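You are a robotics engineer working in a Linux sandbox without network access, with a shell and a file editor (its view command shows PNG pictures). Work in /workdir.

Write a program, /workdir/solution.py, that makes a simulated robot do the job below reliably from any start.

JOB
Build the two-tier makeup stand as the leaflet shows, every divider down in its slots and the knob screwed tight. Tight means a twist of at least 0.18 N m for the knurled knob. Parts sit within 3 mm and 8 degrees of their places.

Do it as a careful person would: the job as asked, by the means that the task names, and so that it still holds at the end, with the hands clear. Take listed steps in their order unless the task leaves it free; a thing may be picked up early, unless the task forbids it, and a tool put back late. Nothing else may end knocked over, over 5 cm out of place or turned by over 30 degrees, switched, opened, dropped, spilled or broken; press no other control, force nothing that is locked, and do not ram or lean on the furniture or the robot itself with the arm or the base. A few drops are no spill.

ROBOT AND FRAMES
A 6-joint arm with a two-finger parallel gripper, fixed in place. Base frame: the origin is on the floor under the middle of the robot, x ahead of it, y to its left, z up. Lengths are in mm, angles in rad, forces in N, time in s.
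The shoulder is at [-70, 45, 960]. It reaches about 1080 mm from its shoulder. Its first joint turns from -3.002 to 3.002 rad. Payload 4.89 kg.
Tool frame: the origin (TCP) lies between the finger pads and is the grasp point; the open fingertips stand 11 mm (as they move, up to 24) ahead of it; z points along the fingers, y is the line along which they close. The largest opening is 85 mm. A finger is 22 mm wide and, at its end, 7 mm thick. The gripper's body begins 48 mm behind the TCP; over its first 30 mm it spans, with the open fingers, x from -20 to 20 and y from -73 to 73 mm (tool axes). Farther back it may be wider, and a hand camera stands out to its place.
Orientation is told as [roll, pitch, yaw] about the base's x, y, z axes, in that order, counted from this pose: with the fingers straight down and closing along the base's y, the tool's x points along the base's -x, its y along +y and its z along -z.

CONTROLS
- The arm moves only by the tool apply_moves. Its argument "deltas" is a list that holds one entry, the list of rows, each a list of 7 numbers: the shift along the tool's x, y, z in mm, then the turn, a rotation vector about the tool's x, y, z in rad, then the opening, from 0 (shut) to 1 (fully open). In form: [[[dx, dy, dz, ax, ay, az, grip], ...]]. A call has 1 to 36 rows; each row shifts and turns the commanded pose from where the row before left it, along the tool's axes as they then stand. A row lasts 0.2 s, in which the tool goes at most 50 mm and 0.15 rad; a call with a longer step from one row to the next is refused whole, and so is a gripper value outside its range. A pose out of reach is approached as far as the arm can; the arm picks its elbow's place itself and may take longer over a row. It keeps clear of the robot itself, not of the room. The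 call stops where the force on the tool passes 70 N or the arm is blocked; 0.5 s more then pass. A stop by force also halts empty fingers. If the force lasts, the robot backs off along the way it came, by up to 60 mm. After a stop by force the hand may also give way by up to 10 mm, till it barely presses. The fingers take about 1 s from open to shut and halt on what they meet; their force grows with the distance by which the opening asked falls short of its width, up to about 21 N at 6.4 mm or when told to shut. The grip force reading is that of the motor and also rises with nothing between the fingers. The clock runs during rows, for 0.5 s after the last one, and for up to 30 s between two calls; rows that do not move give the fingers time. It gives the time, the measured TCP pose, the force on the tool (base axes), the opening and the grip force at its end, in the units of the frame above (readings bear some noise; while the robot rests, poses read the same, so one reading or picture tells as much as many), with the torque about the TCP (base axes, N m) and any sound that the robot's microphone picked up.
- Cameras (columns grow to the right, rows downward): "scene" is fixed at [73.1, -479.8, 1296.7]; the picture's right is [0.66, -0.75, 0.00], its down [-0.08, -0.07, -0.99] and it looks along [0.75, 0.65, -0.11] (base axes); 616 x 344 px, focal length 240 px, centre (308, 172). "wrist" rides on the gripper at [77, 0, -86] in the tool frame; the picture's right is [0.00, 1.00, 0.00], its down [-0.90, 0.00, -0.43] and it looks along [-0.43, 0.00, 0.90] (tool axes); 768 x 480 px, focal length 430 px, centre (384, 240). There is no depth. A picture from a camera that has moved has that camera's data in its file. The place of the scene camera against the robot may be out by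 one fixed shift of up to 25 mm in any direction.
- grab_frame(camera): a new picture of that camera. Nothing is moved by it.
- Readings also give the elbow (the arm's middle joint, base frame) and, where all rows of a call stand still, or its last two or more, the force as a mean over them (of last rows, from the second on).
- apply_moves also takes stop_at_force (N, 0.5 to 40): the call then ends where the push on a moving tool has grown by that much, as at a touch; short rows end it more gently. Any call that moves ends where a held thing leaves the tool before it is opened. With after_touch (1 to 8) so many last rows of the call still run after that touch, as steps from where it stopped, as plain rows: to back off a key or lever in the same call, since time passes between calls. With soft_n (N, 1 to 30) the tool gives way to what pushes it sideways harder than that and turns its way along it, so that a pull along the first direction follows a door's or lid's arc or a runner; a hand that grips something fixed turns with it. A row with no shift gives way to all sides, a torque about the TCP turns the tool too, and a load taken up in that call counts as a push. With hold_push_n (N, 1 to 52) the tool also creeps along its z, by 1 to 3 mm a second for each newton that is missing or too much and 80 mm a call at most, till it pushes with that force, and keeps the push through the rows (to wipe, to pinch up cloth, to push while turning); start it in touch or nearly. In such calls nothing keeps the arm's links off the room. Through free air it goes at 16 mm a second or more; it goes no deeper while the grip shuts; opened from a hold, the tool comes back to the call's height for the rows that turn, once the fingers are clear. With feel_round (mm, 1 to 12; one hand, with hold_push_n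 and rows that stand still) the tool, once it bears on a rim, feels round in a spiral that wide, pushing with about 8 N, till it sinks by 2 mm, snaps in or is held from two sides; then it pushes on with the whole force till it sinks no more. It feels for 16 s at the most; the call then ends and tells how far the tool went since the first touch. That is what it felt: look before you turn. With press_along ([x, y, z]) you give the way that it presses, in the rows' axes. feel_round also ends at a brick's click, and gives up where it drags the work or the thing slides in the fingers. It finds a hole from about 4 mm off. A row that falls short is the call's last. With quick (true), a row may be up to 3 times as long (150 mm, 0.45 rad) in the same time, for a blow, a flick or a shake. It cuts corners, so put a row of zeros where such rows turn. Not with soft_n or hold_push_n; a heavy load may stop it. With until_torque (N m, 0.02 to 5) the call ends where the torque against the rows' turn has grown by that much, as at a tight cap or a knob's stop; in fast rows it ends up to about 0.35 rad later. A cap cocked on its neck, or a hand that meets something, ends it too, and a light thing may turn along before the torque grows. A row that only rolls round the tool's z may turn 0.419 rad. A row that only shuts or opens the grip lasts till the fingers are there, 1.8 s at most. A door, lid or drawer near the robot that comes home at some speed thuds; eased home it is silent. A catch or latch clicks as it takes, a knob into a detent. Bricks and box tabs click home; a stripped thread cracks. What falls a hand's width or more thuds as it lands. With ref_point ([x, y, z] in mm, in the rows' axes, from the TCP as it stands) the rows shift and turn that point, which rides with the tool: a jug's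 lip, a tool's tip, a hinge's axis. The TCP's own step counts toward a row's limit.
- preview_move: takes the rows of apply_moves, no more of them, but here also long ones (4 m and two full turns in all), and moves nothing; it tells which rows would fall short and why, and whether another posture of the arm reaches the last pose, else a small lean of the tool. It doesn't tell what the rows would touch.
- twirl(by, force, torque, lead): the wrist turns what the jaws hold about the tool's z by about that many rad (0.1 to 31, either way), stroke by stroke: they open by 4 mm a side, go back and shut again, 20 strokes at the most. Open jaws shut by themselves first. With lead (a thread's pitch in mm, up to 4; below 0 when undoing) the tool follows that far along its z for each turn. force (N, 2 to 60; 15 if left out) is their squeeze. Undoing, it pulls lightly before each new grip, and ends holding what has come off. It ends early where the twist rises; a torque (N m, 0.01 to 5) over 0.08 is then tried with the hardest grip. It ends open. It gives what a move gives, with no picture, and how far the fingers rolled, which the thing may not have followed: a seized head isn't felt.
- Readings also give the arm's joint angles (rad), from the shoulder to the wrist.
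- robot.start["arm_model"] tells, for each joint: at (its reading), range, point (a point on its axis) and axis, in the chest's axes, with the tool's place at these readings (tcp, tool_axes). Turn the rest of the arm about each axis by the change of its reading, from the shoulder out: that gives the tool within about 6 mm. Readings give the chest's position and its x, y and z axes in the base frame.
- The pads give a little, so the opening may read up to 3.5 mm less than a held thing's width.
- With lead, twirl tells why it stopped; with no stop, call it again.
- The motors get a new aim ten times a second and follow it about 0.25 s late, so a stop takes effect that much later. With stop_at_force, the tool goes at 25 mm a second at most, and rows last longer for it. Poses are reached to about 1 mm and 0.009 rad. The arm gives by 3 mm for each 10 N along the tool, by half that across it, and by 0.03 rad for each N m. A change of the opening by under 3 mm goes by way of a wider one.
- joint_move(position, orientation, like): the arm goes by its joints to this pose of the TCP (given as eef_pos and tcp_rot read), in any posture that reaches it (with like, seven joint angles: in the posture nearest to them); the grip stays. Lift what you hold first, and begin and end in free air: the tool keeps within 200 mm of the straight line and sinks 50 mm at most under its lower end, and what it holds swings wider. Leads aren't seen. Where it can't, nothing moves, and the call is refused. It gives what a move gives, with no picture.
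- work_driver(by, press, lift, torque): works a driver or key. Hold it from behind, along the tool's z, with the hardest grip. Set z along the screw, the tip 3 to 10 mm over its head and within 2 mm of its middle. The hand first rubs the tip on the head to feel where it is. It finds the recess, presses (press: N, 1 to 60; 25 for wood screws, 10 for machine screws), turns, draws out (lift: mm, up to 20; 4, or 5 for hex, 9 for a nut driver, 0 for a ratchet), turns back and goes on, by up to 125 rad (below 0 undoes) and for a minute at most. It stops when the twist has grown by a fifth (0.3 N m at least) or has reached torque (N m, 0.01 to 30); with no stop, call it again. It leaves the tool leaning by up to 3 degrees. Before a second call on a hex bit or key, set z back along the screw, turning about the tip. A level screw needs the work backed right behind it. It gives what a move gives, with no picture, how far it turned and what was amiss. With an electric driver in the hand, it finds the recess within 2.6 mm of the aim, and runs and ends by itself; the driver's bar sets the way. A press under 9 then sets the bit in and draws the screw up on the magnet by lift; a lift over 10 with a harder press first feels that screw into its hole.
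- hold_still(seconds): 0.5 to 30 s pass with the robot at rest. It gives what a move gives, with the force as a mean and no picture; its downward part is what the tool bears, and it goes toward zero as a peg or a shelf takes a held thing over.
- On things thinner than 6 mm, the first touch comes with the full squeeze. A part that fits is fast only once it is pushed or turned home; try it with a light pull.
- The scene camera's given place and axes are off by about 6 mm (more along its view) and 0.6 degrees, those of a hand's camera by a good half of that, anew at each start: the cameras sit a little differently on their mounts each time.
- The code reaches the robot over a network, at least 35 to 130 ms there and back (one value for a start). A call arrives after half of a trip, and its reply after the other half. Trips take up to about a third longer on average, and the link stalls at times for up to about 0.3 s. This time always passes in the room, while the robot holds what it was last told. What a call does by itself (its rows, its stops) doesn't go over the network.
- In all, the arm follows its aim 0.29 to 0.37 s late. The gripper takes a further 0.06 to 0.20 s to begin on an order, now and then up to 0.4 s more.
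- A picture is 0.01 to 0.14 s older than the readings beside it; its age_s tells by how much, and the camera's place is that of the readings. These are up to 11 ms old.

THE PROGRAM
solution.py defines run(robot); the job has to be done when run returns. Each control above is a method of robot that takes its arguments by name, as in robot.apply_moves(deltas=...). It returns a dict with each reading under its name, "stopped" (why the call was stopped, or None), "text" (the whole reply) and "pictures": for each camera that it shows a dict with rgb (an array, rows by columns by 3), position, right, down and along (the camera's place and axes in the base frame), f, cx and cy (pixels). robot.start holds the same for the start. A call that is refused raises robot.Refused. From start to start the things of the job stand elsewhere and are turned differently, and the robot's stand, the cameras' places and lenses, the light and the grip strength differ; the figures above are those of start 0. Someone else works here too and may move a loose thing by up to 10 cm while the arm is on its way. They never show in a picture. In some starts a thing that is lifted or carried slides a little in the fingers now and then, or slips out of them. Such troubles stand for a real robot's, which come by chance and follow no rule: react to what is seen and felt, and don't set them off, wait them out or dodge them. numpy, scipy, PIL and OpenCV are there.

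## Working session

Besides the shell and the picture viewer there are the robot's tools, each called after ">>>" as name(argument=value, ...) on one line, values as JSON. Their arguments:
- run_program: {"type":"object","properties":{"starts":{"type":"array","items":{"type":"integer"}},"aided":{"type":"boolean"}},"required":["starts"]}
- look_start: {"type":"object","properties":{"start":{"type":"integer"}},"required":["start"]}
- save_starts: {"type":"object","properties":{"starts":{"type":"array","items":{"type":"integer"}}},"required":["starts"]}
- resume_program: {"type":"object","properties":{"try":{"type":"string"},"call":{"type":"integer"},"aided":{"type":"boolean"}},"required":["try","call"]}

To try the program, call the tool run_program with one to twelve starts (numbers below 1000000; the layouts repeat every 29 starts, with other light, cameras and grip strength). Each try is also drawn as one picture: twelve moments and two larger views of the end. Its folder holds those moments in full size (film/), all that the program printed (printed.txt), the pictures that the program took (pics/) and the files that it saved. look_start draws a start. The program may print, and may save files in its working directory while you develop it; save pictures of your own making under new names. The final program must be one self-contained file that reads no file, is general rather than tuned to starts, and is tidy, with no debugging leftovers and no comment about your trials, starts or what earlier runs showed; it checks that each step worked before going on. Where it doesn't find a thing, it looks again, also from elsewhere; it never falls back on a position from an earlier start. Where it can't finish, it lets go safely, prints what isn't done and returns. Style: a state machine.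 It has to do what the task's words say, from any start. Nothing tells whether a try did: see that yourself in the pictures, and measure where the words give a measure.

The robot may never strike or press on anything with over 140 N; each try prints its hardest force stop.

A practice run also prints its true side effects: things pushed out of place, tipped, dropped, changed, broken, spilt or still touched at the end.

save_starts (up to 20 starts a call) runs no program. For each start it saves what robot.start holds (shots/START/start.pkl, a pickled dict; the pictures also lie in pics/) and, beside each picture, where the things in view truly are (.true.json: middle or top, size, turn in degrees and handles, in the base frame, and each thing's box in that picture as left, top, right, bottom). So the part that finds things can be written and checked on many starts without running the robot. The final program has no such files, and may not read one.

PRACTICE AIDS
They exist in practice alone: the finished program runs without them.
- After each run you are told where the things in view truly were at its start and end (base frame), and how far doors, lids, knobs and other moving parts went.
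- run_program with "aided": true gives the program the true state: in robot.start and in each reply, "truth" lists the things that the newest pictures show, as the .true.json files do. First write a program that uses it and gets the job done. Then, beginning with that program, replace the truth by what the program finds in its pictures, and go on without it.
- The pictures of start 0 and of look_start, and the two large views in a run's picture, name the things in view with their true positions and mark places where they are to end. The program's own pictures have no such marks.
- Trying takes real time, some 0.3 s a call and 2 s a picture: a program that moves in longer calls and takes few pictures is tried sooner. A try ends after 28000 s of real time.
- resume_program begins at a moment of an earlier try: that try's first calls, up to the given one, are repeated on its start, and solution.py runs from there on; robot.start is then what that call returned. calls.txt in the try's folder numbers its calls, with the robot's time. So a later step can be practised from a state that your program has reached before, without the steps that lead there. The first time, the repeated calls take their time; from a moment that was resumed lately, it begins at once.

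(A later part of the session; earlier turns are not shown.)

View /workdir/tmp/m.png

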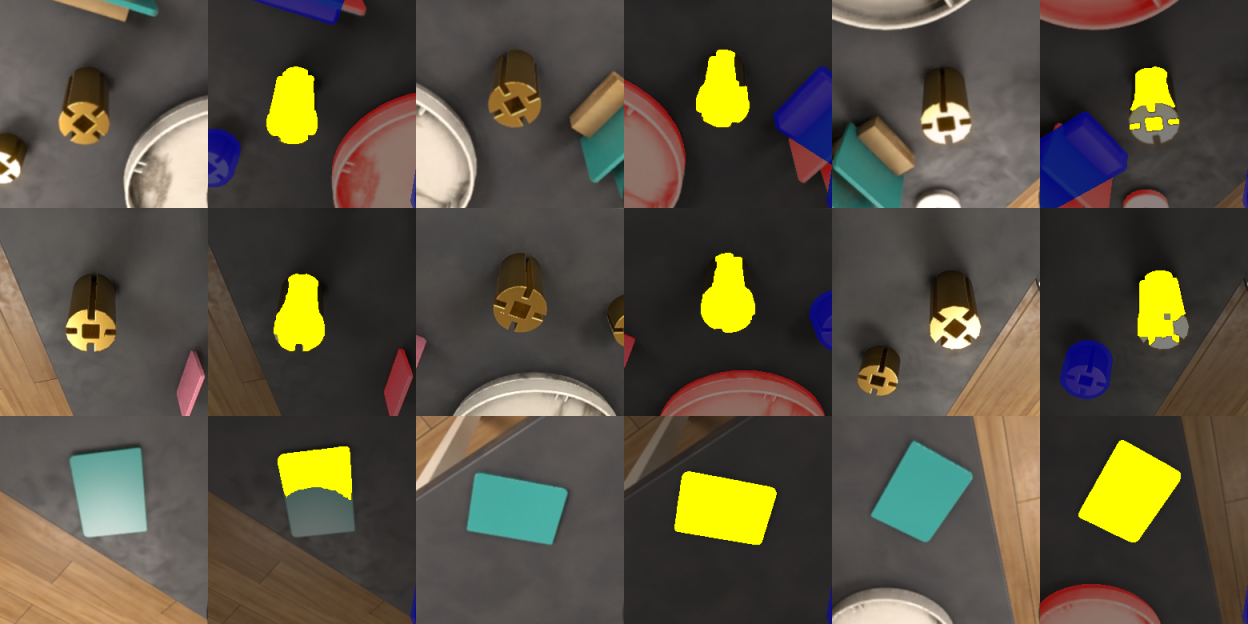

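```bash
cd /workdir; wc -l src/*; cat src/a_geometry.py src/b_arm.py src/c_parts.py
```

```text
   95 src/a_geometry.py
  202 src/b_arm.py
  129 src/c_parts.py
  332 src/d_vision.py
  404 src/e_scene.py
  485 src/f_job.py
   86 src/z_dev.py
   38 src/zz_test.py
 1771 total
"""Builds the two-tier makeup stand of the leaflet and screws its knob tight.

The program is a state machine (class Job). It finds every part with the wrist
camera, which it first calibrates on the rim of the stand's base, and fits the
parts in the leaflet's order. Lengths are in mm, angles in rad, forces in N.
A pose is a 4 x 4 matrix in the robot's base frame.
"""
import itertools
from collections import Counter
from dataclasses import dataclass

import cv2
import numpy as np
from scipy.ndimage import gaussian_filter1d
from scipy.optimize import minimize
from scipy.spatial import cKDTree
from scipy.spatial.transform import Rotation

# ------------------------------------------------------------------ geometry

UP = np.array([0.0, 0.0, 1.0])
QUARTER = np.pi / 2
FINGERS_DOWN = np.diag([-1.0, 1.0, -1.0])


def frame(position=(0, 0, 0), axes=np.eye(3)):
    pose = np.eye(4)
    pose[:3, :3], pose[:3, 3] = axes, position
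    return pose


def turn(vector):
    return Rotation.from_rotvec(vector).as_matrix()


def turn_between(start, goal):
    """The rotation vector, in the axes of start, that leads to goal."""
    return Rotation.from_matrix(start[:3, :3].T @ goal[:3, :3]).as_rotvec()


def upright(position, yaw=0.0):
    return frame(position, turn(yaw * UP))


def spun(pose, angle):
    """The pose, turned about its own z axis."""
    return pose @ upright((0, 0, 0), angle)


def shifted(pose, shift):
    return frame(pose[:3, 3] + shift, pose[:3, :3])


def turned(pose, vector, about):
    rotation = turn(vector)
    return frame(about + rotation @ (pose[:3, 3] - about), rotation @ pose[:3, :3])


def apply(pose, points):
    return np.asarray(points, float) @ pose[:3, :3].T + pose[:3, 3]


def inverse(pose):
    return frame(-pose[:3, :3].T @ pose[:3, 3], pose[:3, :3].T)


def unit(vector):
    return vector / np.linalg.norm(vector)


def direction(angle):
    return np.array([np.cos(angle), np.sin(angle), 0.0])


def wrap(angle, period=2 * np.pi):
    return (angle + period / 2) % period - period / 2


def yaw_of(pose):
    return np.arctan2(pose[1, 0], pose[0, 0])


def gap(first, second):
    """The level distance between two points."""
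    return np.hypot(first[0] - second[0], first[1] - second[1])


def attitude(heading, lean=0.0, roll=0.0):
    """Tool axes: the camera faces the heading, and the fingers lean toward it."""
    return Rotation.from_euler('xyz', [roll, -lean, heading]).as_matrix() @ FINGERS_DOWN


def heading_lean_roll(pose):
    roll, pitch, yaw = Rotation.from_matrix(pose[:3, :3] @ FINGERS_DOWN).as_euler('xyz')
    return yaw, -pitch, roll


# ----------------------------------------------------------------------- arm

FULL_OPENING = 85.0
CAMERA = frame([77.0, 0.0, -86.7], turn([0, -0.445, 0]) @ turn(QUARTER * UP))
ARM_LENGTH, WRIST_SIDE, WRIST_LINK, HAND_LENGTH = 817.0, 134.0, 100.0, 242.0
WRIST_RADIUS = 62.0
WRIST_RANGE = 2.9
MOST_ROWS = 36
TOUCH, BEARING = 6.0, 2.0   # the forces that stop a move, and that show the tool to rest on something
FAST = 4.0                  # a pull that no loose part withstands
GIVE = 0.45                 # mm for each N that the tool pushes down


def fingertip(opening):
    """How far the fingertips stand ahead of the TCP."""
    return np.sqrt(57.5 ** 2 - (opening / 2 - 5.6) ** 2) - 33.0


class Arm:
    """Moves the tool to absolute poses by keeping track of the commanded pose (aim)."""

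    def __init__(self, robot):
        self.robot = robot
        self.reading = robot.start
        self.aim = self.pose
        self.grip = FULL_OPENING
        first_joint = robot.start['arm_model']['point'][0]
        self.shoulder = np.add(robot.start['chest position'], first_joint)

    @property
    def pose(self):
        roll, pitch, yaw = self.reading['tcp_rot']
        return frame(self.reading['eef_pos'], attitude(yaw, -pitch, roll))

    @property
    def opening(self):
        return self.reading['opening']

    @property
    def force(self):
        return np.array(self.reading.get('mean force', self.reading['ft_force']))

    def bearing(self, point):
        return np.arctan2(point[1] - self.shoulder[1], point[0] - self.shoulder[0])

    def around(self, bearing, radius, z):
        return self.shoulder * [1, 1, 0] + radius * direction(bearing) + z * UP

    def wrist_joints(self, pose):
        """Where the wrist's three joints are at a pose, from the hand to the forearm."""
        along = pose[:3, 2]
        wrist = pose[:3, 3] - HAND_LENGTH * along
        radius = max(gap(wrist, self.shoulder), WRIST_SIDE + 1)
        side = direction(self.bearing(wrist) - np.arcsin(WRIST_SIDE / radius) + QUARTER)
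        return np.cumsum([wrist, -WRIST_LINK * unit(np.cross(along, side)), -WRIST_SIDE * side], 0)

    def posture(self, pose):
        """The reach that is left at a pose, and the last joint's angle there."""
        wrist, middle, forearm_end = self.wrist_joints(pose)
        link = wrist - middle
        twist = np.arctan2(link @ pose[:3, 1], np.cross(link, pose[:3, 2]) @ pose[:3, 1])
        return ARM_LENGTH - np.linalg.norm(forearm_end - self.shoulder), twist

    def reaches(self, pose, margin=8.0):
        spare, twist = self.posture(pose)
        return spare > margin and abs(twist) < WRIST_RANGE

    def within_reach(self, pose):
        """The pose, drawn toward the robot as far as it has to be."""
        for _ in range(100):
            if self.posture(pose)[0] > 4:
                break
            pose = shifted(pose, -5 * direction(self.bearing(pose[:3, 3])))
        return pose

    def viewpoint(self, target, distance, heading=0.0, lean=0.0, aside=0.0):
        """A pose within reach for a look at the target. The heading counts from the target's bearing."""
        bearing = self.bearing(target)
        axes = attitude(bearing + heading, lean)
        pose = frame(target + axes @ ([0, aside, 0] - apply(CAMERA, distance * UP)), axes)
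        for _ in range(12):
            if self.posture(pose)[0] > 10:
                break
            pose = turned(pose, -0.05 * direction(bearing + QUARTER), target)
        return self.within_reach(pose)

    def correct(self, pose):
        """Draws the aim toward a measured pose. The arm moves in small steps, so a small difference counts in part."""
        shift, rotation = (pose - self.aim)[:3, 3], turn_between(self.aim, pose)
        if np.linalg.norm(shift) < 2 and np.linalg.norm(rotation) < 0.015:
            pose = frame(self.aim[:3, 3] + 0.4 * shift, self.aim[:3, :3] @ turn(0.2 * rotation))
        self.aim = pose

    def follow(self, path, rest=0, guard=None):
        """Runs one row to each pose of the path, then rows of rest; tells whether it got to the end.

        guard stops the move at that rise of the force.
        """
        path = [self.aim] + list(path)
        path += path[-1:] * rest
        options = {'stop_at_force': guard} if guard else {}
        for start in range(0, len(path) - 1, MOST_ROWS):
            part = path[start:start + MOST_ROWS + 1]
            rows = [[*apply(inverse(a), b[:3, 3]), *turn_between(a, b), self.grip / FULL_OPENING]
                    for a, b in zip(part, part[1:])]
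            self.reading = self.robot.apply_moves(deltas=[np.array(rows).tolist()], **options)
            if self.reading['stopped'] or np.linalg.norm(self.pose[:3, 3] - part[-1][:3, 3]) > 20:
                self.aim = self.stopping_place(part)
                return False
        self.aim = path[-1]
        return True

    def stopping_place(self, path):
        """The commanded pose after a move that ended early."""
        here = self.pose[:3, 3]
        start, way = path[0][:3, 3], path[-1][:3, 3] - path[0][:3, 3]
        on_line = start + way * ((here - start) @ way) / max(way @ way, 1e-9)
        straight = np.linalg.norm(turn_between(path[0], path[-1])) < 0.03
        if straight and np.linalg.norm(on_line - here) < 3:
            return frame(on_line, path[-1][:3, :3])
        return self.pose

    def line(self, goal, step=30.0, **options):
        """Moves straight to the goal, by at most step in a row."""
        way, rotation = goal[:3, 3] - self.aim[:3, 3], turn_between(self.aim, goal)
        count = int(np.ceil(max(1, np.linalg.norm(way) / step, np.linalg.norm(rotation) / 0.13)))
        shares = np.arange(1, count + 1) / count
        return self.follow([frame(self.aim[:3, 3] + s * way, self.aim[:3, :3] @ turn(s * rotation))
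                            for s in shares], **options)

    def rise(self, height, step=30.0, **options):
        return self.line(shifted(self.aim, height * UP), step, **options)

    def feel(self, depth):
        """Lowers the tool by depth in short steps, giving way sideways; tells whether nothing bore it up."""
        count = int(np.ceil(depth / 1.5))
        for _ in range(count):
            give = np.clip(0.1 * self.force, -0.4, 0.4) * [1, 1, 0]
            self.line(shifted(self.aim, give - depth / count * UP), rest=3)
            if self.force[2] > BEARING:
                return False
        return True

    def sink(self, depth, step=4.0):
        """Lowers the tool by depth, past whatever only brushes it; tells whether it got there."""
        floor = self.aim[2, 3] - depth
        for _ in range(10):
            if self.aim[2, 3] < floor + 0.1 or self.rise(floor - self.aim[2, 3], step, guard=TOUCH):
                return True
            if not self.feel(min(self.aim[2, 3] - floor, 4.5)):
                break
        return False

    def ease(self):
        """Takes the push off what the tool bears on."""
        self.rise(GIVE * max(self.force[2], 0.0))

    def tug(self):
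        """Pulls lightly upward; tells whether what the tool holds is fast."""
        for _ in range(7):
            self.rise(1.2, rest=3)
            if self.force[2] < -FAST:
                self.rise(GIVE * (self.force[2] + 1))
                return True
        return False

    def travel(self, goal, height):
        """Goes round the robot to the goal, with the TCP at least at this height on the way."""
        def polar(pose):
            position = pose[:3, 3]
            heading, lean, roll = heading_lean_roll(pose)
            bearing, twist = self.bearing(position), self.posture(pose)[1]
            ahead = wrap(heading - bearing + twist) - twist
            return np.array([bearing, gap(position, self.shoulder), position[2], ahead, lean, roll])

        def placed(bearing, radius, z, ahead, lean, roll):
            return self.within_reach(frame(self.around(bearing, radius, z), attitude(bearing + ahead, lean, roll)))

        stops = np.array([polar(self.aim)] * 2 + [polar(goal)] * 2)
        stops[1:3, 2] = np.maximum(stops[1:3, 2], height)
        path = []
        for a, b in zip(stops, stops[1:]):
            change = np.abs(b - a)
            length = np.linalg.norm([change[0] * max(a[1], b[1]), change[1], change[2]])
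            angle = np.linalg.norm([b[0] + b[3] - a[0] - a[3], change[4], change[5]])
            count = int(np.ceil(max(length / 32, angle / 0.12) - 1e-6))
            path += [placed(*(a + (b - a) * (i + 1) / count)) for i in range(count)]
            path += path[-1:] * (count > 0)
        return self.follow(path or [goal])

    def open(self, opening):
        """Sets the opening (0 shuts the grip) and waits for the fingers."""
        self.grip = opening
        self.follow([self.aim])

    def twirl(self, **options):
        """Turns what is between the fingers stroke by stroke; gives the reason why it stopped."""
        self.reading = self.robot.twirl(**options)
        self.aim, self.grip = self.pose, self.opening
        return self.reading['stopped'] or ''


# --------------------------------------------------------------------- parts
# A part's own frame has its origin in the middle of its underside.

TABLE = 740.0
RACK_FLOOR, RACK_PITCH = TABLE + 6, 36.0
FLOORS = np.array([TABLE, RACK_FLOOR, TABLE + 16, TABLE + 82])  # on which a part may lie; the last two in the trays
POST_TOP, STUD_TOP = TABLE + 125, TABLE + 142
SLOT_END = 11.0     # from the stand's axis to a divider's inner end


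def circle(radius, z, first=0.0, last=2 * np.pi, count=49):
    angles = np.linspace(first, last, count)
    return np.c_[radius * np.cos(angles), radius * np.sin(angles), np.full(count, z)]


def cylinder(radius, bottom, top):
    return np.r_[circle(radius, bottom)[1:], circle(radius, top)[1:]]


def box(xs, ys, zs):
    return np.array(list(itertools.product(xs, ys, zs)), float)


def plate(length, height, thickness=4.0, corner=3.0):
    """A standing plate with rounded corners."""
    x, z = circle(corner, 0, 0.01, 2 * np.pi - 0.01, 24)[:, :2].T
    x, z = x + np.sign(x) * (length / 2 - corner), z + np.sign(z) * (height / 2 - corner)
    return np.array([[a, y, b + height / 2] for a, b in zip(x, z) for y in (-thickness / 2, thickness / 2)])


def edge(line, spacing):
    """Cuts a line into short pieces. Seen from above, an edge has its brighter side on the left."""
    line = np.asarray(line, float)
    along = np.r_[0, np.cumsum(np.linalg.norm(np.diff(line, axis=0), axis=1))]
    stops = np.linspace(0, along[-1], max(int(along[-1] / spacing), 1) + 1)
    points = np.array([np.interp(stops, along, line[:, i]) for i in range(3)]).T
    return np.stack([points[:-1], points[1:]], 1)


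def fourfold(*edges):
    return np.concatenate([apply(upright((0, 0, 0), k * QUARTER), e) for k in range(4) for e in edges])


def rib_edges(first, last, z):
    return fourfold(*[edge([(a, y, z), (b, y, z)], 1.0) for a, b, y in (
        (first, last, 2.6), (last, first, 6.1), (last, first, -2.6), (first, last, -6.1))])


def hub_edges(z):
    return fourfold(edge(circle(19, z, 0.2, QUARTER - 0.2), 1.5),
                    edge([(6.3, 5, z), (6.3, -5, z)], 1.5),
                    edge([(12, 2.35, z), (18, 2.35, z)], 1.5),
                    edge([(18, -2.35, z), (12, -2.35, z)], 1.5))


@dataclass
class Grip:
    """How a part is taken."""
    width: float            # between the fingers
    opening: float          # on the way to it
    low: float              # the height on the part of the fingertips
    high: float             # the height of the top of what they hold
    angle: float = 0.0      # from the part's x axis to the hand's heading


@dataclass(eq=False)
class Kind:
    """What all parts of one sort have in common."""
    name: str
    colour: str
    body: np.ndarray            # the corners of its convex hull
    seat: float                 # the height of its underside in the finished stand
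    period: float = 0.0         # the turn after which it looks the same (0: round)
    grip: Grip = None
    rim: np.ndarray = None      # edges on its top that stand for its outline
    marks: np.ndarray = None    # further edges on its top
    reversible: bool = True     # whether it is the same upside down

    @property
    def radius(self):
        return self.body[:, 0].max()

    @property
    def height(self):
        return self.body[:, 2].max()

    @property
    def middle(self):
        return self.height / 2 * UP

    def heights(self, pose):
        return apply(pose, self.body)[:, 2]

    def turns(self):
        """The turns about its axis that change nothing; of a round part, a choice of them."""
        return np.arange(0, 6.28, self.period or np.pi / 8)

    def plainest(self, pose):
        """The pose of the same outline in which the part's top is highest and a round part's x axis is level."""
        if self.reversible and pose[2, 2] < 0:
            pose = pose @ turned(np.eye(4), [np.pi, 0, 0], self.middle)
        return pose if self in DIVIDERS else spun(pose, np.arctan2(-pose[2, 0], pose[2, 1]))

    def disorder(self, up):
        """How far the part is from standing upright (0), when this direction of its own points up."""
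        return 1 - (abs(up[2]) if self.reversible else up[2]) + 0.3 * abs(up[1]) * (self in DIVIDERS)


BASE = Kind('base', 'white', cylinder(97.1, 4, 32), TABLE, QUARTER, None,
            edge(circle(97.1, 31.9, count=181), 3.4), rib_edges(86, 92, 29))
TIER = Kind('upper tier', 'white', cylinder(75.1, 0, 18), TABLE + 78, QUARTER, Grip(21, 42, 5.3, 16),
            edge(circle(75.1, 17.9, count=181), 2.7), rib_edges(64, 70, 15), reversible=False)
TALL_HUB = Kind('tall hub', 'brass', cylinder(19, 0, 62), TABLE + 16, QUARTER,
                Grip(38, 58, 43, 62, QUARTER / 2), marks=hub_edges(62))
SHORT_HUB = Kind('short hub', 'brass', cylinder(19, 0, 30), TABLE + 94, QUARTER,
                 Grip(38, 58, 8, 30, QUARTER / 2), marks=hub_edges(30))
TALL_DIVIDER = Kind('tall divider', 'teal', plate(82, 60), TABLE + 16, np.pi, Grip(4, 22, 39, 60))
SHORT_DIVIDER = Kind('short divider', 'pink', plate(60, 40), TABLE + 82, np.pi, Grip(4, 22, 18, 40))
DISC = Kind('top disc', 'white', np.r_[cylinder(25, 1, 8), cylinder(24, 0, 9)], TABLE + 124,
            grip=Grip(50, 70, 0.4, 9))
KNOB = Kind('knob', 'brass', np.r_[cylinder(15, 8, 22), cylinder(12.3, 8, 25), cylinder(9, 0, 8)], TABLE + 133,
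            grip=Grip(30, 50, 5, 22), reversible=False)

POST = np.r_[box((-6, 6), (-6, 6), (16, 121)), box((-3.5, 3.5), (-3.5, 3.5), (121, 142))]
RACKS = {TALL_DIVIDER: box((-30, 30), (-78, 78), (-6, 12)), SHORT_DIVIDER: box((-22, 22), (-78, 78), (-6, 12))}
DIVIDERS = {TALL_DIVIDER: (TALL_HUB, BASE), SHORT_DIVIDER: (SHORT_HUB, TIER)}   # and what holds their ends
LEAFLET = [TALL_HUB, *[TALL_DIVIDER] * 4, TIER, SHORT_HUB, *[SHORT_DIVIDER] * 4, DISC, KNOB]
```

```bash
cd /workdir; cat src/d_vision.py
```

```text
# -------------------------------------------------------------------- vision

UNSEEN = 0.45   # what a hidden pixel counts for in a match


def first(items):
    return items[0]


def finger_blocks(opening):
    """Convex blocks that make up both fingers, in the tool's frame."""
    y, z = opening / 2, fingertip(opening)
    pad = box((-11, 11), (y, y + 7.5), (z - 38, z))
    backing = np.r_[box((-8, 8), (y + 7, y + 10), (z - 8,)), box((-8, 8), (y + 7, y + 16), (z - 22, z - 40))]
    inner_link = np.r_[box((-19.5, 19.5), (y + 0.5, y + 14), (z - 50, z - 37)), box((-19.5, 19.5), (6, 19), (-84,))]
    outer_link = np.r_[box((-14, 14), (y + 8, y + 20), (z - 38, z - 50)),
                       box((-14, 14), (y + 24, y + 32), (z - 50, z - 66)),
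                       box((-14, 14), (38, 68), (-90,))]
    return [block * [1, side, 1] for side in (1, -1) for block in (pad, backing, inner_link, outer_link)]


def grown(mask, margin):
    return cv2.dilate(np.uint8(mask), cv2.getStructuringElement(cv2.MORPH_ELLIPSE, (2 * margin + 1,) * 2)) > 0


def closed(mask, size):
    return cv2.morphologyEx(np.uint8(mask), cv2.MORPH_CLOSE, np.ones((size, size), np.uint8)) > 0


def depth_in(mask):
    """How far each pixel lies inside a mask."""
    return cv2.distanceTransform(np.uint8(mask), cv2.DIST_L2, 3)


def largest_patch(mask):
    count, labels, stats, _ = cv2.connectedComponentsWithStats(np.uint8(mask))
    return labels == 1 + stats[1:, cv2.CC_STAT_AREA].argmax() if count > 1 else mask


def sample(image, pixels):
    pixels = np.asarray(pixels, np.float32)
    return cv2.remap(image, pixels[..., 0], pixels[..., 1], cv2.INTER_CUBIC, borderMode=cv2.BORDER_REPLICATE)


def robust_solve(misses, values, scale):
    """Least squares that pay little heed to misses beyond scale, and hold the values near 0 +- 1."""
    for _ in range(8):
        miss = misses(values)
        slopes = np.array([misses(values + 1e-4 * step) - miss for step in np.eye(len(values))]).T / 1e-4
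        weighted = slopes.T / (1 + (miss / scale) ** 2) / (3 * scale) ** 2
        values = values - np.linalg.solve(weighted @ slopes + np.eye(len(values)), weighted @ miss + values)
    return values


class View:
    """One picture of the wrist camera, and ways to find parts in it."""

    def __init__(self, picture, mount, opening):
        axes = np.array([picture['right'], picture['down'], picture['along']]).T
        self.given = frame(picture['position'], Rotation.from_matrix(axes).as_matrix())
        self.tool = self.given @ inverse(CAMERA)
        self.camera = self.given @ mount
        self.focal = picture['f']
        self.middle = np.array([picture['cx'], picture['cy']]) - 0.5
        self.size = picture['rgb'].shape[:2]
        self.fingers = self.cover([apply(self.tool, block) for block in finger_blocks(opening)], 3)
        self.tints, self.masks = self.sort_colours(np.asarray(picture['rgb'], np.float32))

    def sort_colours(self, rgb):
        """For each colour of the parts, a tint that is high on them and a mask of them."""
        smooth = cv2.GaussianBlur(rgb, (0, 0), 0.8)
        most, least = smooth.max(2), smooth.min(2)
        grey = (least > 0.72 * most) & (most > 35) & (most < 140) & ~self.fingers
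        table = np.median(smooth[grey], 0) if grey.mean() > 0.03 else np.full(3, 80.0)
        balance = np.float32(table.mean() / table)
        red, green, blue = cv2.split(rgb * balance)
        tints = {'white': (rgb * balance).min(2), 'brass': red - blue, 'teal': green - red, 'pink': red - green}
        red, green, blue = cv2.split(smooth * balance)
        most, least = (smooth * balance).max(2), (smooth * balance).min(2)
        golden = (red > green) & (green > 0.5 * red) & (blue < 0.4 * red) & (red - blue > 10)
        gleaming = (red > 225) & (green > 0.82 * red) & (blue < 0.7 * red)
        return tints, {'table': grey,
                       'white': (least > 0.7 * most) & (least > 1.6 * table.mean()),
                       'brass': grown(golden | gleaming, 2) & (blue < 0.72 * red),
                       'teal': (red < 0.72 * green) & (blue > 0.6 * green) & (green - red > 12),
                       'pink': (green < 0.8 * red) & (blue > 0.95 * green) & (red - green > 18)}

    def project(self, points, camera=None):
        camera = self.camera if camera is None else camera
        seen = (np.asarray(points) - camera[:3, 3]) @ camera[:3, :3]
        return self.middle + self.focal * seen[..., :2] / np.maximum(seen[..., 2:], 5.0)

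    def on_level(self, pixels, z):
        """The points at this height that pixels show."""
        rays = (pixels - self.middle) / self.focal @ self.camera[:3, :2].T + self.camera[:3, 2]
        return self.camera[:3, 3] + rays * (z - self.camera[2, 3]) / np.minimum(rays[..., 2:], -0.05)

    def cover(self, solids, margin=0, corner=(0, 0), size=None):
        """The pixels that convex solids cover, in the picture or in a window of it."""
        canvas = np.zeros(size or self.size, np.uint8)
        for solid in solids:
            pixels = np.clip(self.project(solid) - corner, -4000, 4000)
            cv2.fillConvexPoly(canvas, cv2.convexHull(np.int32(pixels * 16)), 1, shift=4)
        return grown(canvas, margin)

    def shows(self, pixels, hidden):
        column, row = np.rint(pixels).astype(int).T
        inside = (column > 3) & (column < self.size[1] - 4) & (row > 3) & (row < self.size[0] - 4)
        return inside & ~hidden[row * inside, column * inside]

    # Rough places, by silhouettes.

    def evidence(self, colours, closing, hidden):
        """How much each pixel speaks for lying on a part, and for lying beside it."""
        mask = closed(np.any([self.masks[colour] for colour in colours], 0) & ~hidden, closing)
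        return [np.where(hidden, UNSEEN, layer).astype(np.float32) for layer in (mask, ~mask & ~self.masks['white'])]

    def match(self, solids, pose, reach, evidence):
        """Slides the silhouette of solids over the picture. Gives the best score (1 at most) and its pose."""
        placed = [apply(pose, solid) for solid in solids]
        pixels = self.project(np.concatenate(placed))
        if np.ptp(pixels, axis=0).max() > 900:
            return 0.0, pose
        corner = np.floor(pixels.min(0)).astype(int) - 12
        width, height = np.ceil(pixels.max(0)).astype(int) + 13 - corner
        inside = self.cover(placed, 0, corner, (height, width))
        slack = 1 + min(int(depth_in(inside).max() / 30), 8)
        beside = grown(inside, slack + 3) & ~grown(inside, slack)
        score = -1.0
        for layer, shape in zip(evidence, (inside, beside)):
            window = cv2.warpAffine(layer, np.c_[np.eye(2), reach - corner], (width + 2 * reach, height + 2 * reach),
                                    flags=cv2.INTER_NEAREST, borderValue=UNSEEN)
            score = score + cv2.matchTemplate(window, np.float32(shape / shape.sum()), cv2.TM_CCORR)
        _, best, _, place = cv2.minMaxLoc(score)
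        middle = np.concatenate(placed).mean(0)
        return best, shifted(pose, self.on_level(self.project(middle) + place - reach, middle[2]) - middle)

    def sightings(self, colours, solids, z, yaws, hidden):
        """Matches a shape that stands at height z to the patches of its colours: (score, pose) for each."""
        corners = np.concatenate(solids)
        level = z + corners[:, 2].mean()
        span = np.ptp(corners, axis=0).max() * self.focal / max(self.camera[2, 3] - level, 100.0)
        evidence = self.evidence(colours, 2 * int(span / 24 * (len(yaws) == 1)) + 1, hidden)
        mask = cv2.resize(np.float32(evidence[0] > UNSEEN), None, fx=0.25, fy=0.25, interpolation=cv2.INTER_AREA)
        near, far = (cv2.GaussianBlur(mask, (0, 0), span * share / 4, borderType=cv2.BORDER_CONSTANT)
                     for share in (0.25, 0.5))
        patchiness, found = near - far, []
        refinements = [[np.eye(4)]] * 2
        if len(yaws) > 1:
            turns = [[upright((0, 0, 0), step * k) for k in range(-2, 3)] for step in (0.06, 0.02, 0.007)]
            refinements = turns[:2] + [[frame((0, RACK_PITCH * k, 0)) for k in range(-2, 3)]] + turns[1:]
        for _ in range(8):
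            _, strength, _, spot = cv2.minMaxLoc(patchiness)
            if strength < 0.015:
                break
            cv2.circle(patchiness, spot, int(span / 6) + 1, 0.0, -1)
            place = self.on_level(4.0 * np.array(spot) + 1.5, level) * [1, 1, 0] + z * UP
            score, pose = max((self.match(solids, upright(place, yaw), int(span / 2), evidence) for yaw in yaws),
                              key=first)
            for changes in refinements if score > 0.2 else ():
                score, pose = max((self.match(solids, pose @ change, 12, evidence) for change in changes), key=first)
            found.append((score, pose))
        return found

    # Exact places, by edges.

    def outline(self, kind, pose):
        """The edges by which a part stands out in this view, in the part's frame."""
        if kind.rim is not None:
            eye = apply(inverse(pose), self.camera[:3, 3])
            return kind.rim[kind.rim[:, 0, :2] @ eye[:2] < 1.05 * kind.radius ** 2]
        pixels = np.float32(self.project(apply(pose, kind.body)))
        hull = cv2.convexHull(pixels, clockwise=True, returnPoints=False)[:, 0]
        return edge(kind.body[np.r_[hull, hull[0]]], 1.0)

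    def across(self, pieces):
        """The pixels in the middle of pieces of edge, and the normals toward their darker side."""
        ends = self.project(pieces)
        along = ends[:, 1] - ends[:, 0]
        return ends.mean(1), along[:, ::-1] * [-1, 1] / np.maximum(np.linalg.norm(along, axis=1, keepdims=True), 1e-6)

    def find_edges(self, colour, pieces, reach, hidden):
        """Looks for each piece of edge within reach pixels to either side of it.

        Gives the pixels found, the normals there, and which pieces were in view and were found.
        """
        middle, normal = self.across(pieces)
        steps = np.arange(-reach - 2, reach + 2.01, 0.25)
        profile = sample(self.tints[colour], middle[:, None] + normal[:, None] * steps[:, None])
        fall = -4 * gaussian_filter1d(profile, 3, axis=1, order=1, mode='nearest')
        peaks = (fall[:, 8:-8] >= fall[:, 7:-9]) & (fall[:, 8:-8] > fall[:, 9:-7])
        merit = peaks * fall[:, 8:-8] * (1 - 0.5 * (steps[8:-8] / reach) ** 2)
        best = merit.argmax(1) + 8
        before, peak, after = (fall[np.arange(len(best)), best + k] for k in (-1, 0, 1))
        offset = steps[best] + 0.125 * (before - after) / np.minimum(before - 2 * peak + after, -1e-6)
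        pixels = middle + normal * np.clip(offset, -reach, reach)[:, None]
        visible = self.shows(middle, hidden)
        return pixels, normal, visible, visible & (merit.max(1) > 2.5) & self.shows(pixels, hidden)

    def clearest(self, colour, pieces, poses, hidden):
        """The one of the poses at which these pieces of edge show the most contrast."""
        def contrast(pose):
            middle, normal = self.across(apply(pose, pieces))
            inner, outer = sample(self.tints[colour], [middle - 1.5 * normal, middle + 1.5 * normal])
            return np.sum(np.clip(inner - outer, -40, 40) * self.shows(middle, hidden))
        return max(poses, key=contrast)

    def edges(self, kind, pose):
        outline = self.outline(kind, pose)
        return outline if kind.marks is None else np.r_[outline, kind.marks]

    def fit(self, kind, pose, doubt, hidden, reaches=(5, 3, 2), marks=True):
        return fit_edges([(self, hidden)], kind, pose, doubt, reaches, marks)

    def measure(self, kind, pose, hidden):
        """Fits a standing part whose place is known to some mm and, unless it is a divider, whose turn is not."""
        if kind.period == QUARTER:
            pose = self.fit(kind, pose, (4, 4, 0, 0, 0, 0), hidden, (8, 4), marks=False)[0]
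            turns = [spun(pose, angle) for angle in np.arange(-QUARTER / 2, QUARTER / 2, 0.012)]
            pose = self.clearest(kind.colour, kind.marks, turns, hidden)
        return self.fit(kind, pose, (3, 3, 0, 0, 0, 0.05 * bool(kind.period)), hidden)


def fit_edges(sights, kind, pose, doubt, reaches=(5, 3, 2), marks=True):
    """Moves a part's model onto its edges. Gives the pose and the share of its edges that fit.

    A sight is a view and its hidden pixels. doubt says how far the pose may be out: three
    shifts, and three turns about a point near the part's top, in the part's axes.
    """
    doubt, pivot = np.asarray(doubt, float), (kind.height - 10) * UP
    free = np.flatnonzero(doubt)

    def moved(values):
        change = np.zeros(6)
        change[free] = values * doubt[free]
        return pose @ turned(frame(change[:3]), change[3:], pivot + change[:3])

    def misses(values):
        trial = moved(values)
        return np.concatenate([((view.project(apply(trial, points)) - pixels) * normal).sum(1)
                               for view, points, pixels, normal in matches])

    best = np.zeros(len(free))
    for reach in reaches:
        matches, expected = [], 0
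        for view, hidden in sights:
            pieces = (view.edges if marks and reach < 5 else view.outline)(kind, moved(best))
            pixels, normal, visible, found = view.find_edges(kind.colour, apply(moved(best), pieces), reach, hidden)
            matches.append((view, pieces.mean(1)[found], pixels[found], normal[found]))
            expected += max(visible.sum(), 0.2 * len(pieces))
        if len(misses(best)) < 12:
            return pose, 0.0
        best = robust_solve(misses, best, max(reach / 5, 0.4))
    return moved(best), np.sum(np.abs(misses(best)) < 1.2) / expected


def fit_silhouettes(views, evidence, kind, place):
    """Finds a part that lies anyhow near a place. Gives its pose and the mean evidence on it (1 at most).

    evidence tells for each view how much its pixels speak for (above 0) or against showing the part.
    """
    halves = [cv2.resize(layer, None, fx=0.5, fy=0.5, interpolation=cv2.INTER_AREA) for layer in evidence]

    def covered(pose):
        corners, values = apply(pose, kind.body), []
        for view, half in zip(views, halves):
            hull = cv2.convexHull(np.int32(np.clip(8 * view.project(corners) - 4, -30000, 30000)))
            values.append(half[cv2.fillConvexPoly(np.zeros(half.shape, np.uint8), hull, 1, shift=4).view(bool)])
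        return np.concatenate(values)

    def cost(pose):
        lowest = kind.heights(pose).min()
        hovering = min(np.abs(FLOORS[FLOORS != RACK_FLOOR] - lowest).min(), 3.0)
        return -covered(pose).sum() * (1 - 0.015 * hovering)

    def on_table(pose):
        return shifted(pose, max(TABLE - kind.heights(pose).min(), 0) * UP)

    def improved(pose, scale, trials):
        def moved(values):
            return on_table(shifted(turned(pose, 0.035 * values[3:], apply(pose, kind.middle)), values[:3]))
        options = {'initial_simplex': scale * np.r_[np.zeros((1, 6)), np.eye(6)], 'maxfev': trials}
        return moved(minimize(lambda values: cost(moved(values)), np.zeros(6), method='Nelder-Mead', options=options).x)

    steps = np.arange(-60, 61, 4.0)
    points = (place * [1, 1, 0] + box(steps, steps, TABLE + 64 + steps)).reshape(len(steps), -1, 3)
    votes = sum(sample(cv2.GaussianBlur(np.maximum(half, 0), (0, 0), kind.radius / 2), view.project(points) / 2)
                for view, half in zip(views, halves))
    middle = points.reshape(-1, 3)[votes.argmax()]
    angles = box(np.arange(0, 3.1, np.pi / 6) if kind in DIVIDERS else [0], np.arange(0, 3.2, np.pi / 6),
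                 np.arange(0, 6.2, np.pi / 8))
    poses = [on_table(frame(middle - axes @ kind.middle, axes))
             for axes in Rotation.from_euler('zyz', angles).as_matrix()]
    poses = sorted(poses, key=cost)[:len(poses) // 3:len(poses) // 100]
    for count, scale, trials in ((30, 8.0, 50), (8, 4.0, 150), (3, 2.0, 250)):
        poses = sorted([improved(pose, scale, trials) for pose in poses[:count]], key=cost)
    values = covered(poses[0])
    return poses[0], values.sum() / max(np.abs(values).sum(), 0.3 * len(values), 1.0)


def calibrate(views, bases):
    """Finds how the camera sits on its mount from views of the base and its rough pose in each.

    Gives the mount, the base's pose and the least share of the rim that fits in any view.
    """
    doubt = np.array([5, 5, 5, 0.01, 0.01, 0.01, 20, 20, 0.1])
    start = upright(np.r_[np.mean([base[:2, 3] for base in bases], 0), TABLE])

    def unpack(values):
        change = values * doubt
        return frame(change[:3], turn(change[3:6])), shifted(start, change[6:])

    def misses(values):
        trial_mount, trial_base = unpack(values)
        return [((view.project(apply(trial_base, points), view.given @ trial_mount) - pixels) * normal).sum(1)
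                for view, (points, pixels, normal, _) in zip(views, seen)]

    best = np.zeros(9)
    for reach, scale in ((2, 5.0), (4, 1.0), (2, 0.4)):
        seen = []
        for view, base in zip(views, bases):
            pieces = view.outline(BASE, base)
            pixels, normal, visible, found = view.find_edges('white', apply(base, pieces), reach, view.fingers)
            seen.append((pieces.mean(1)[found], pixels[found], normal[found], max(visible.sum(), 30)))
        best = robust_solve(lambda values: np.concatenate(misses(values)), best, scale)
        mount, base = unpack(best)
        bases = [base] * len(views)
        for view in views:
            view.camera = view.given @ mount
    return mount, base, min(np.sum(np.abs(miss) < 0.9) / item[3] for miss, item in zip(misses(best), seen))
```

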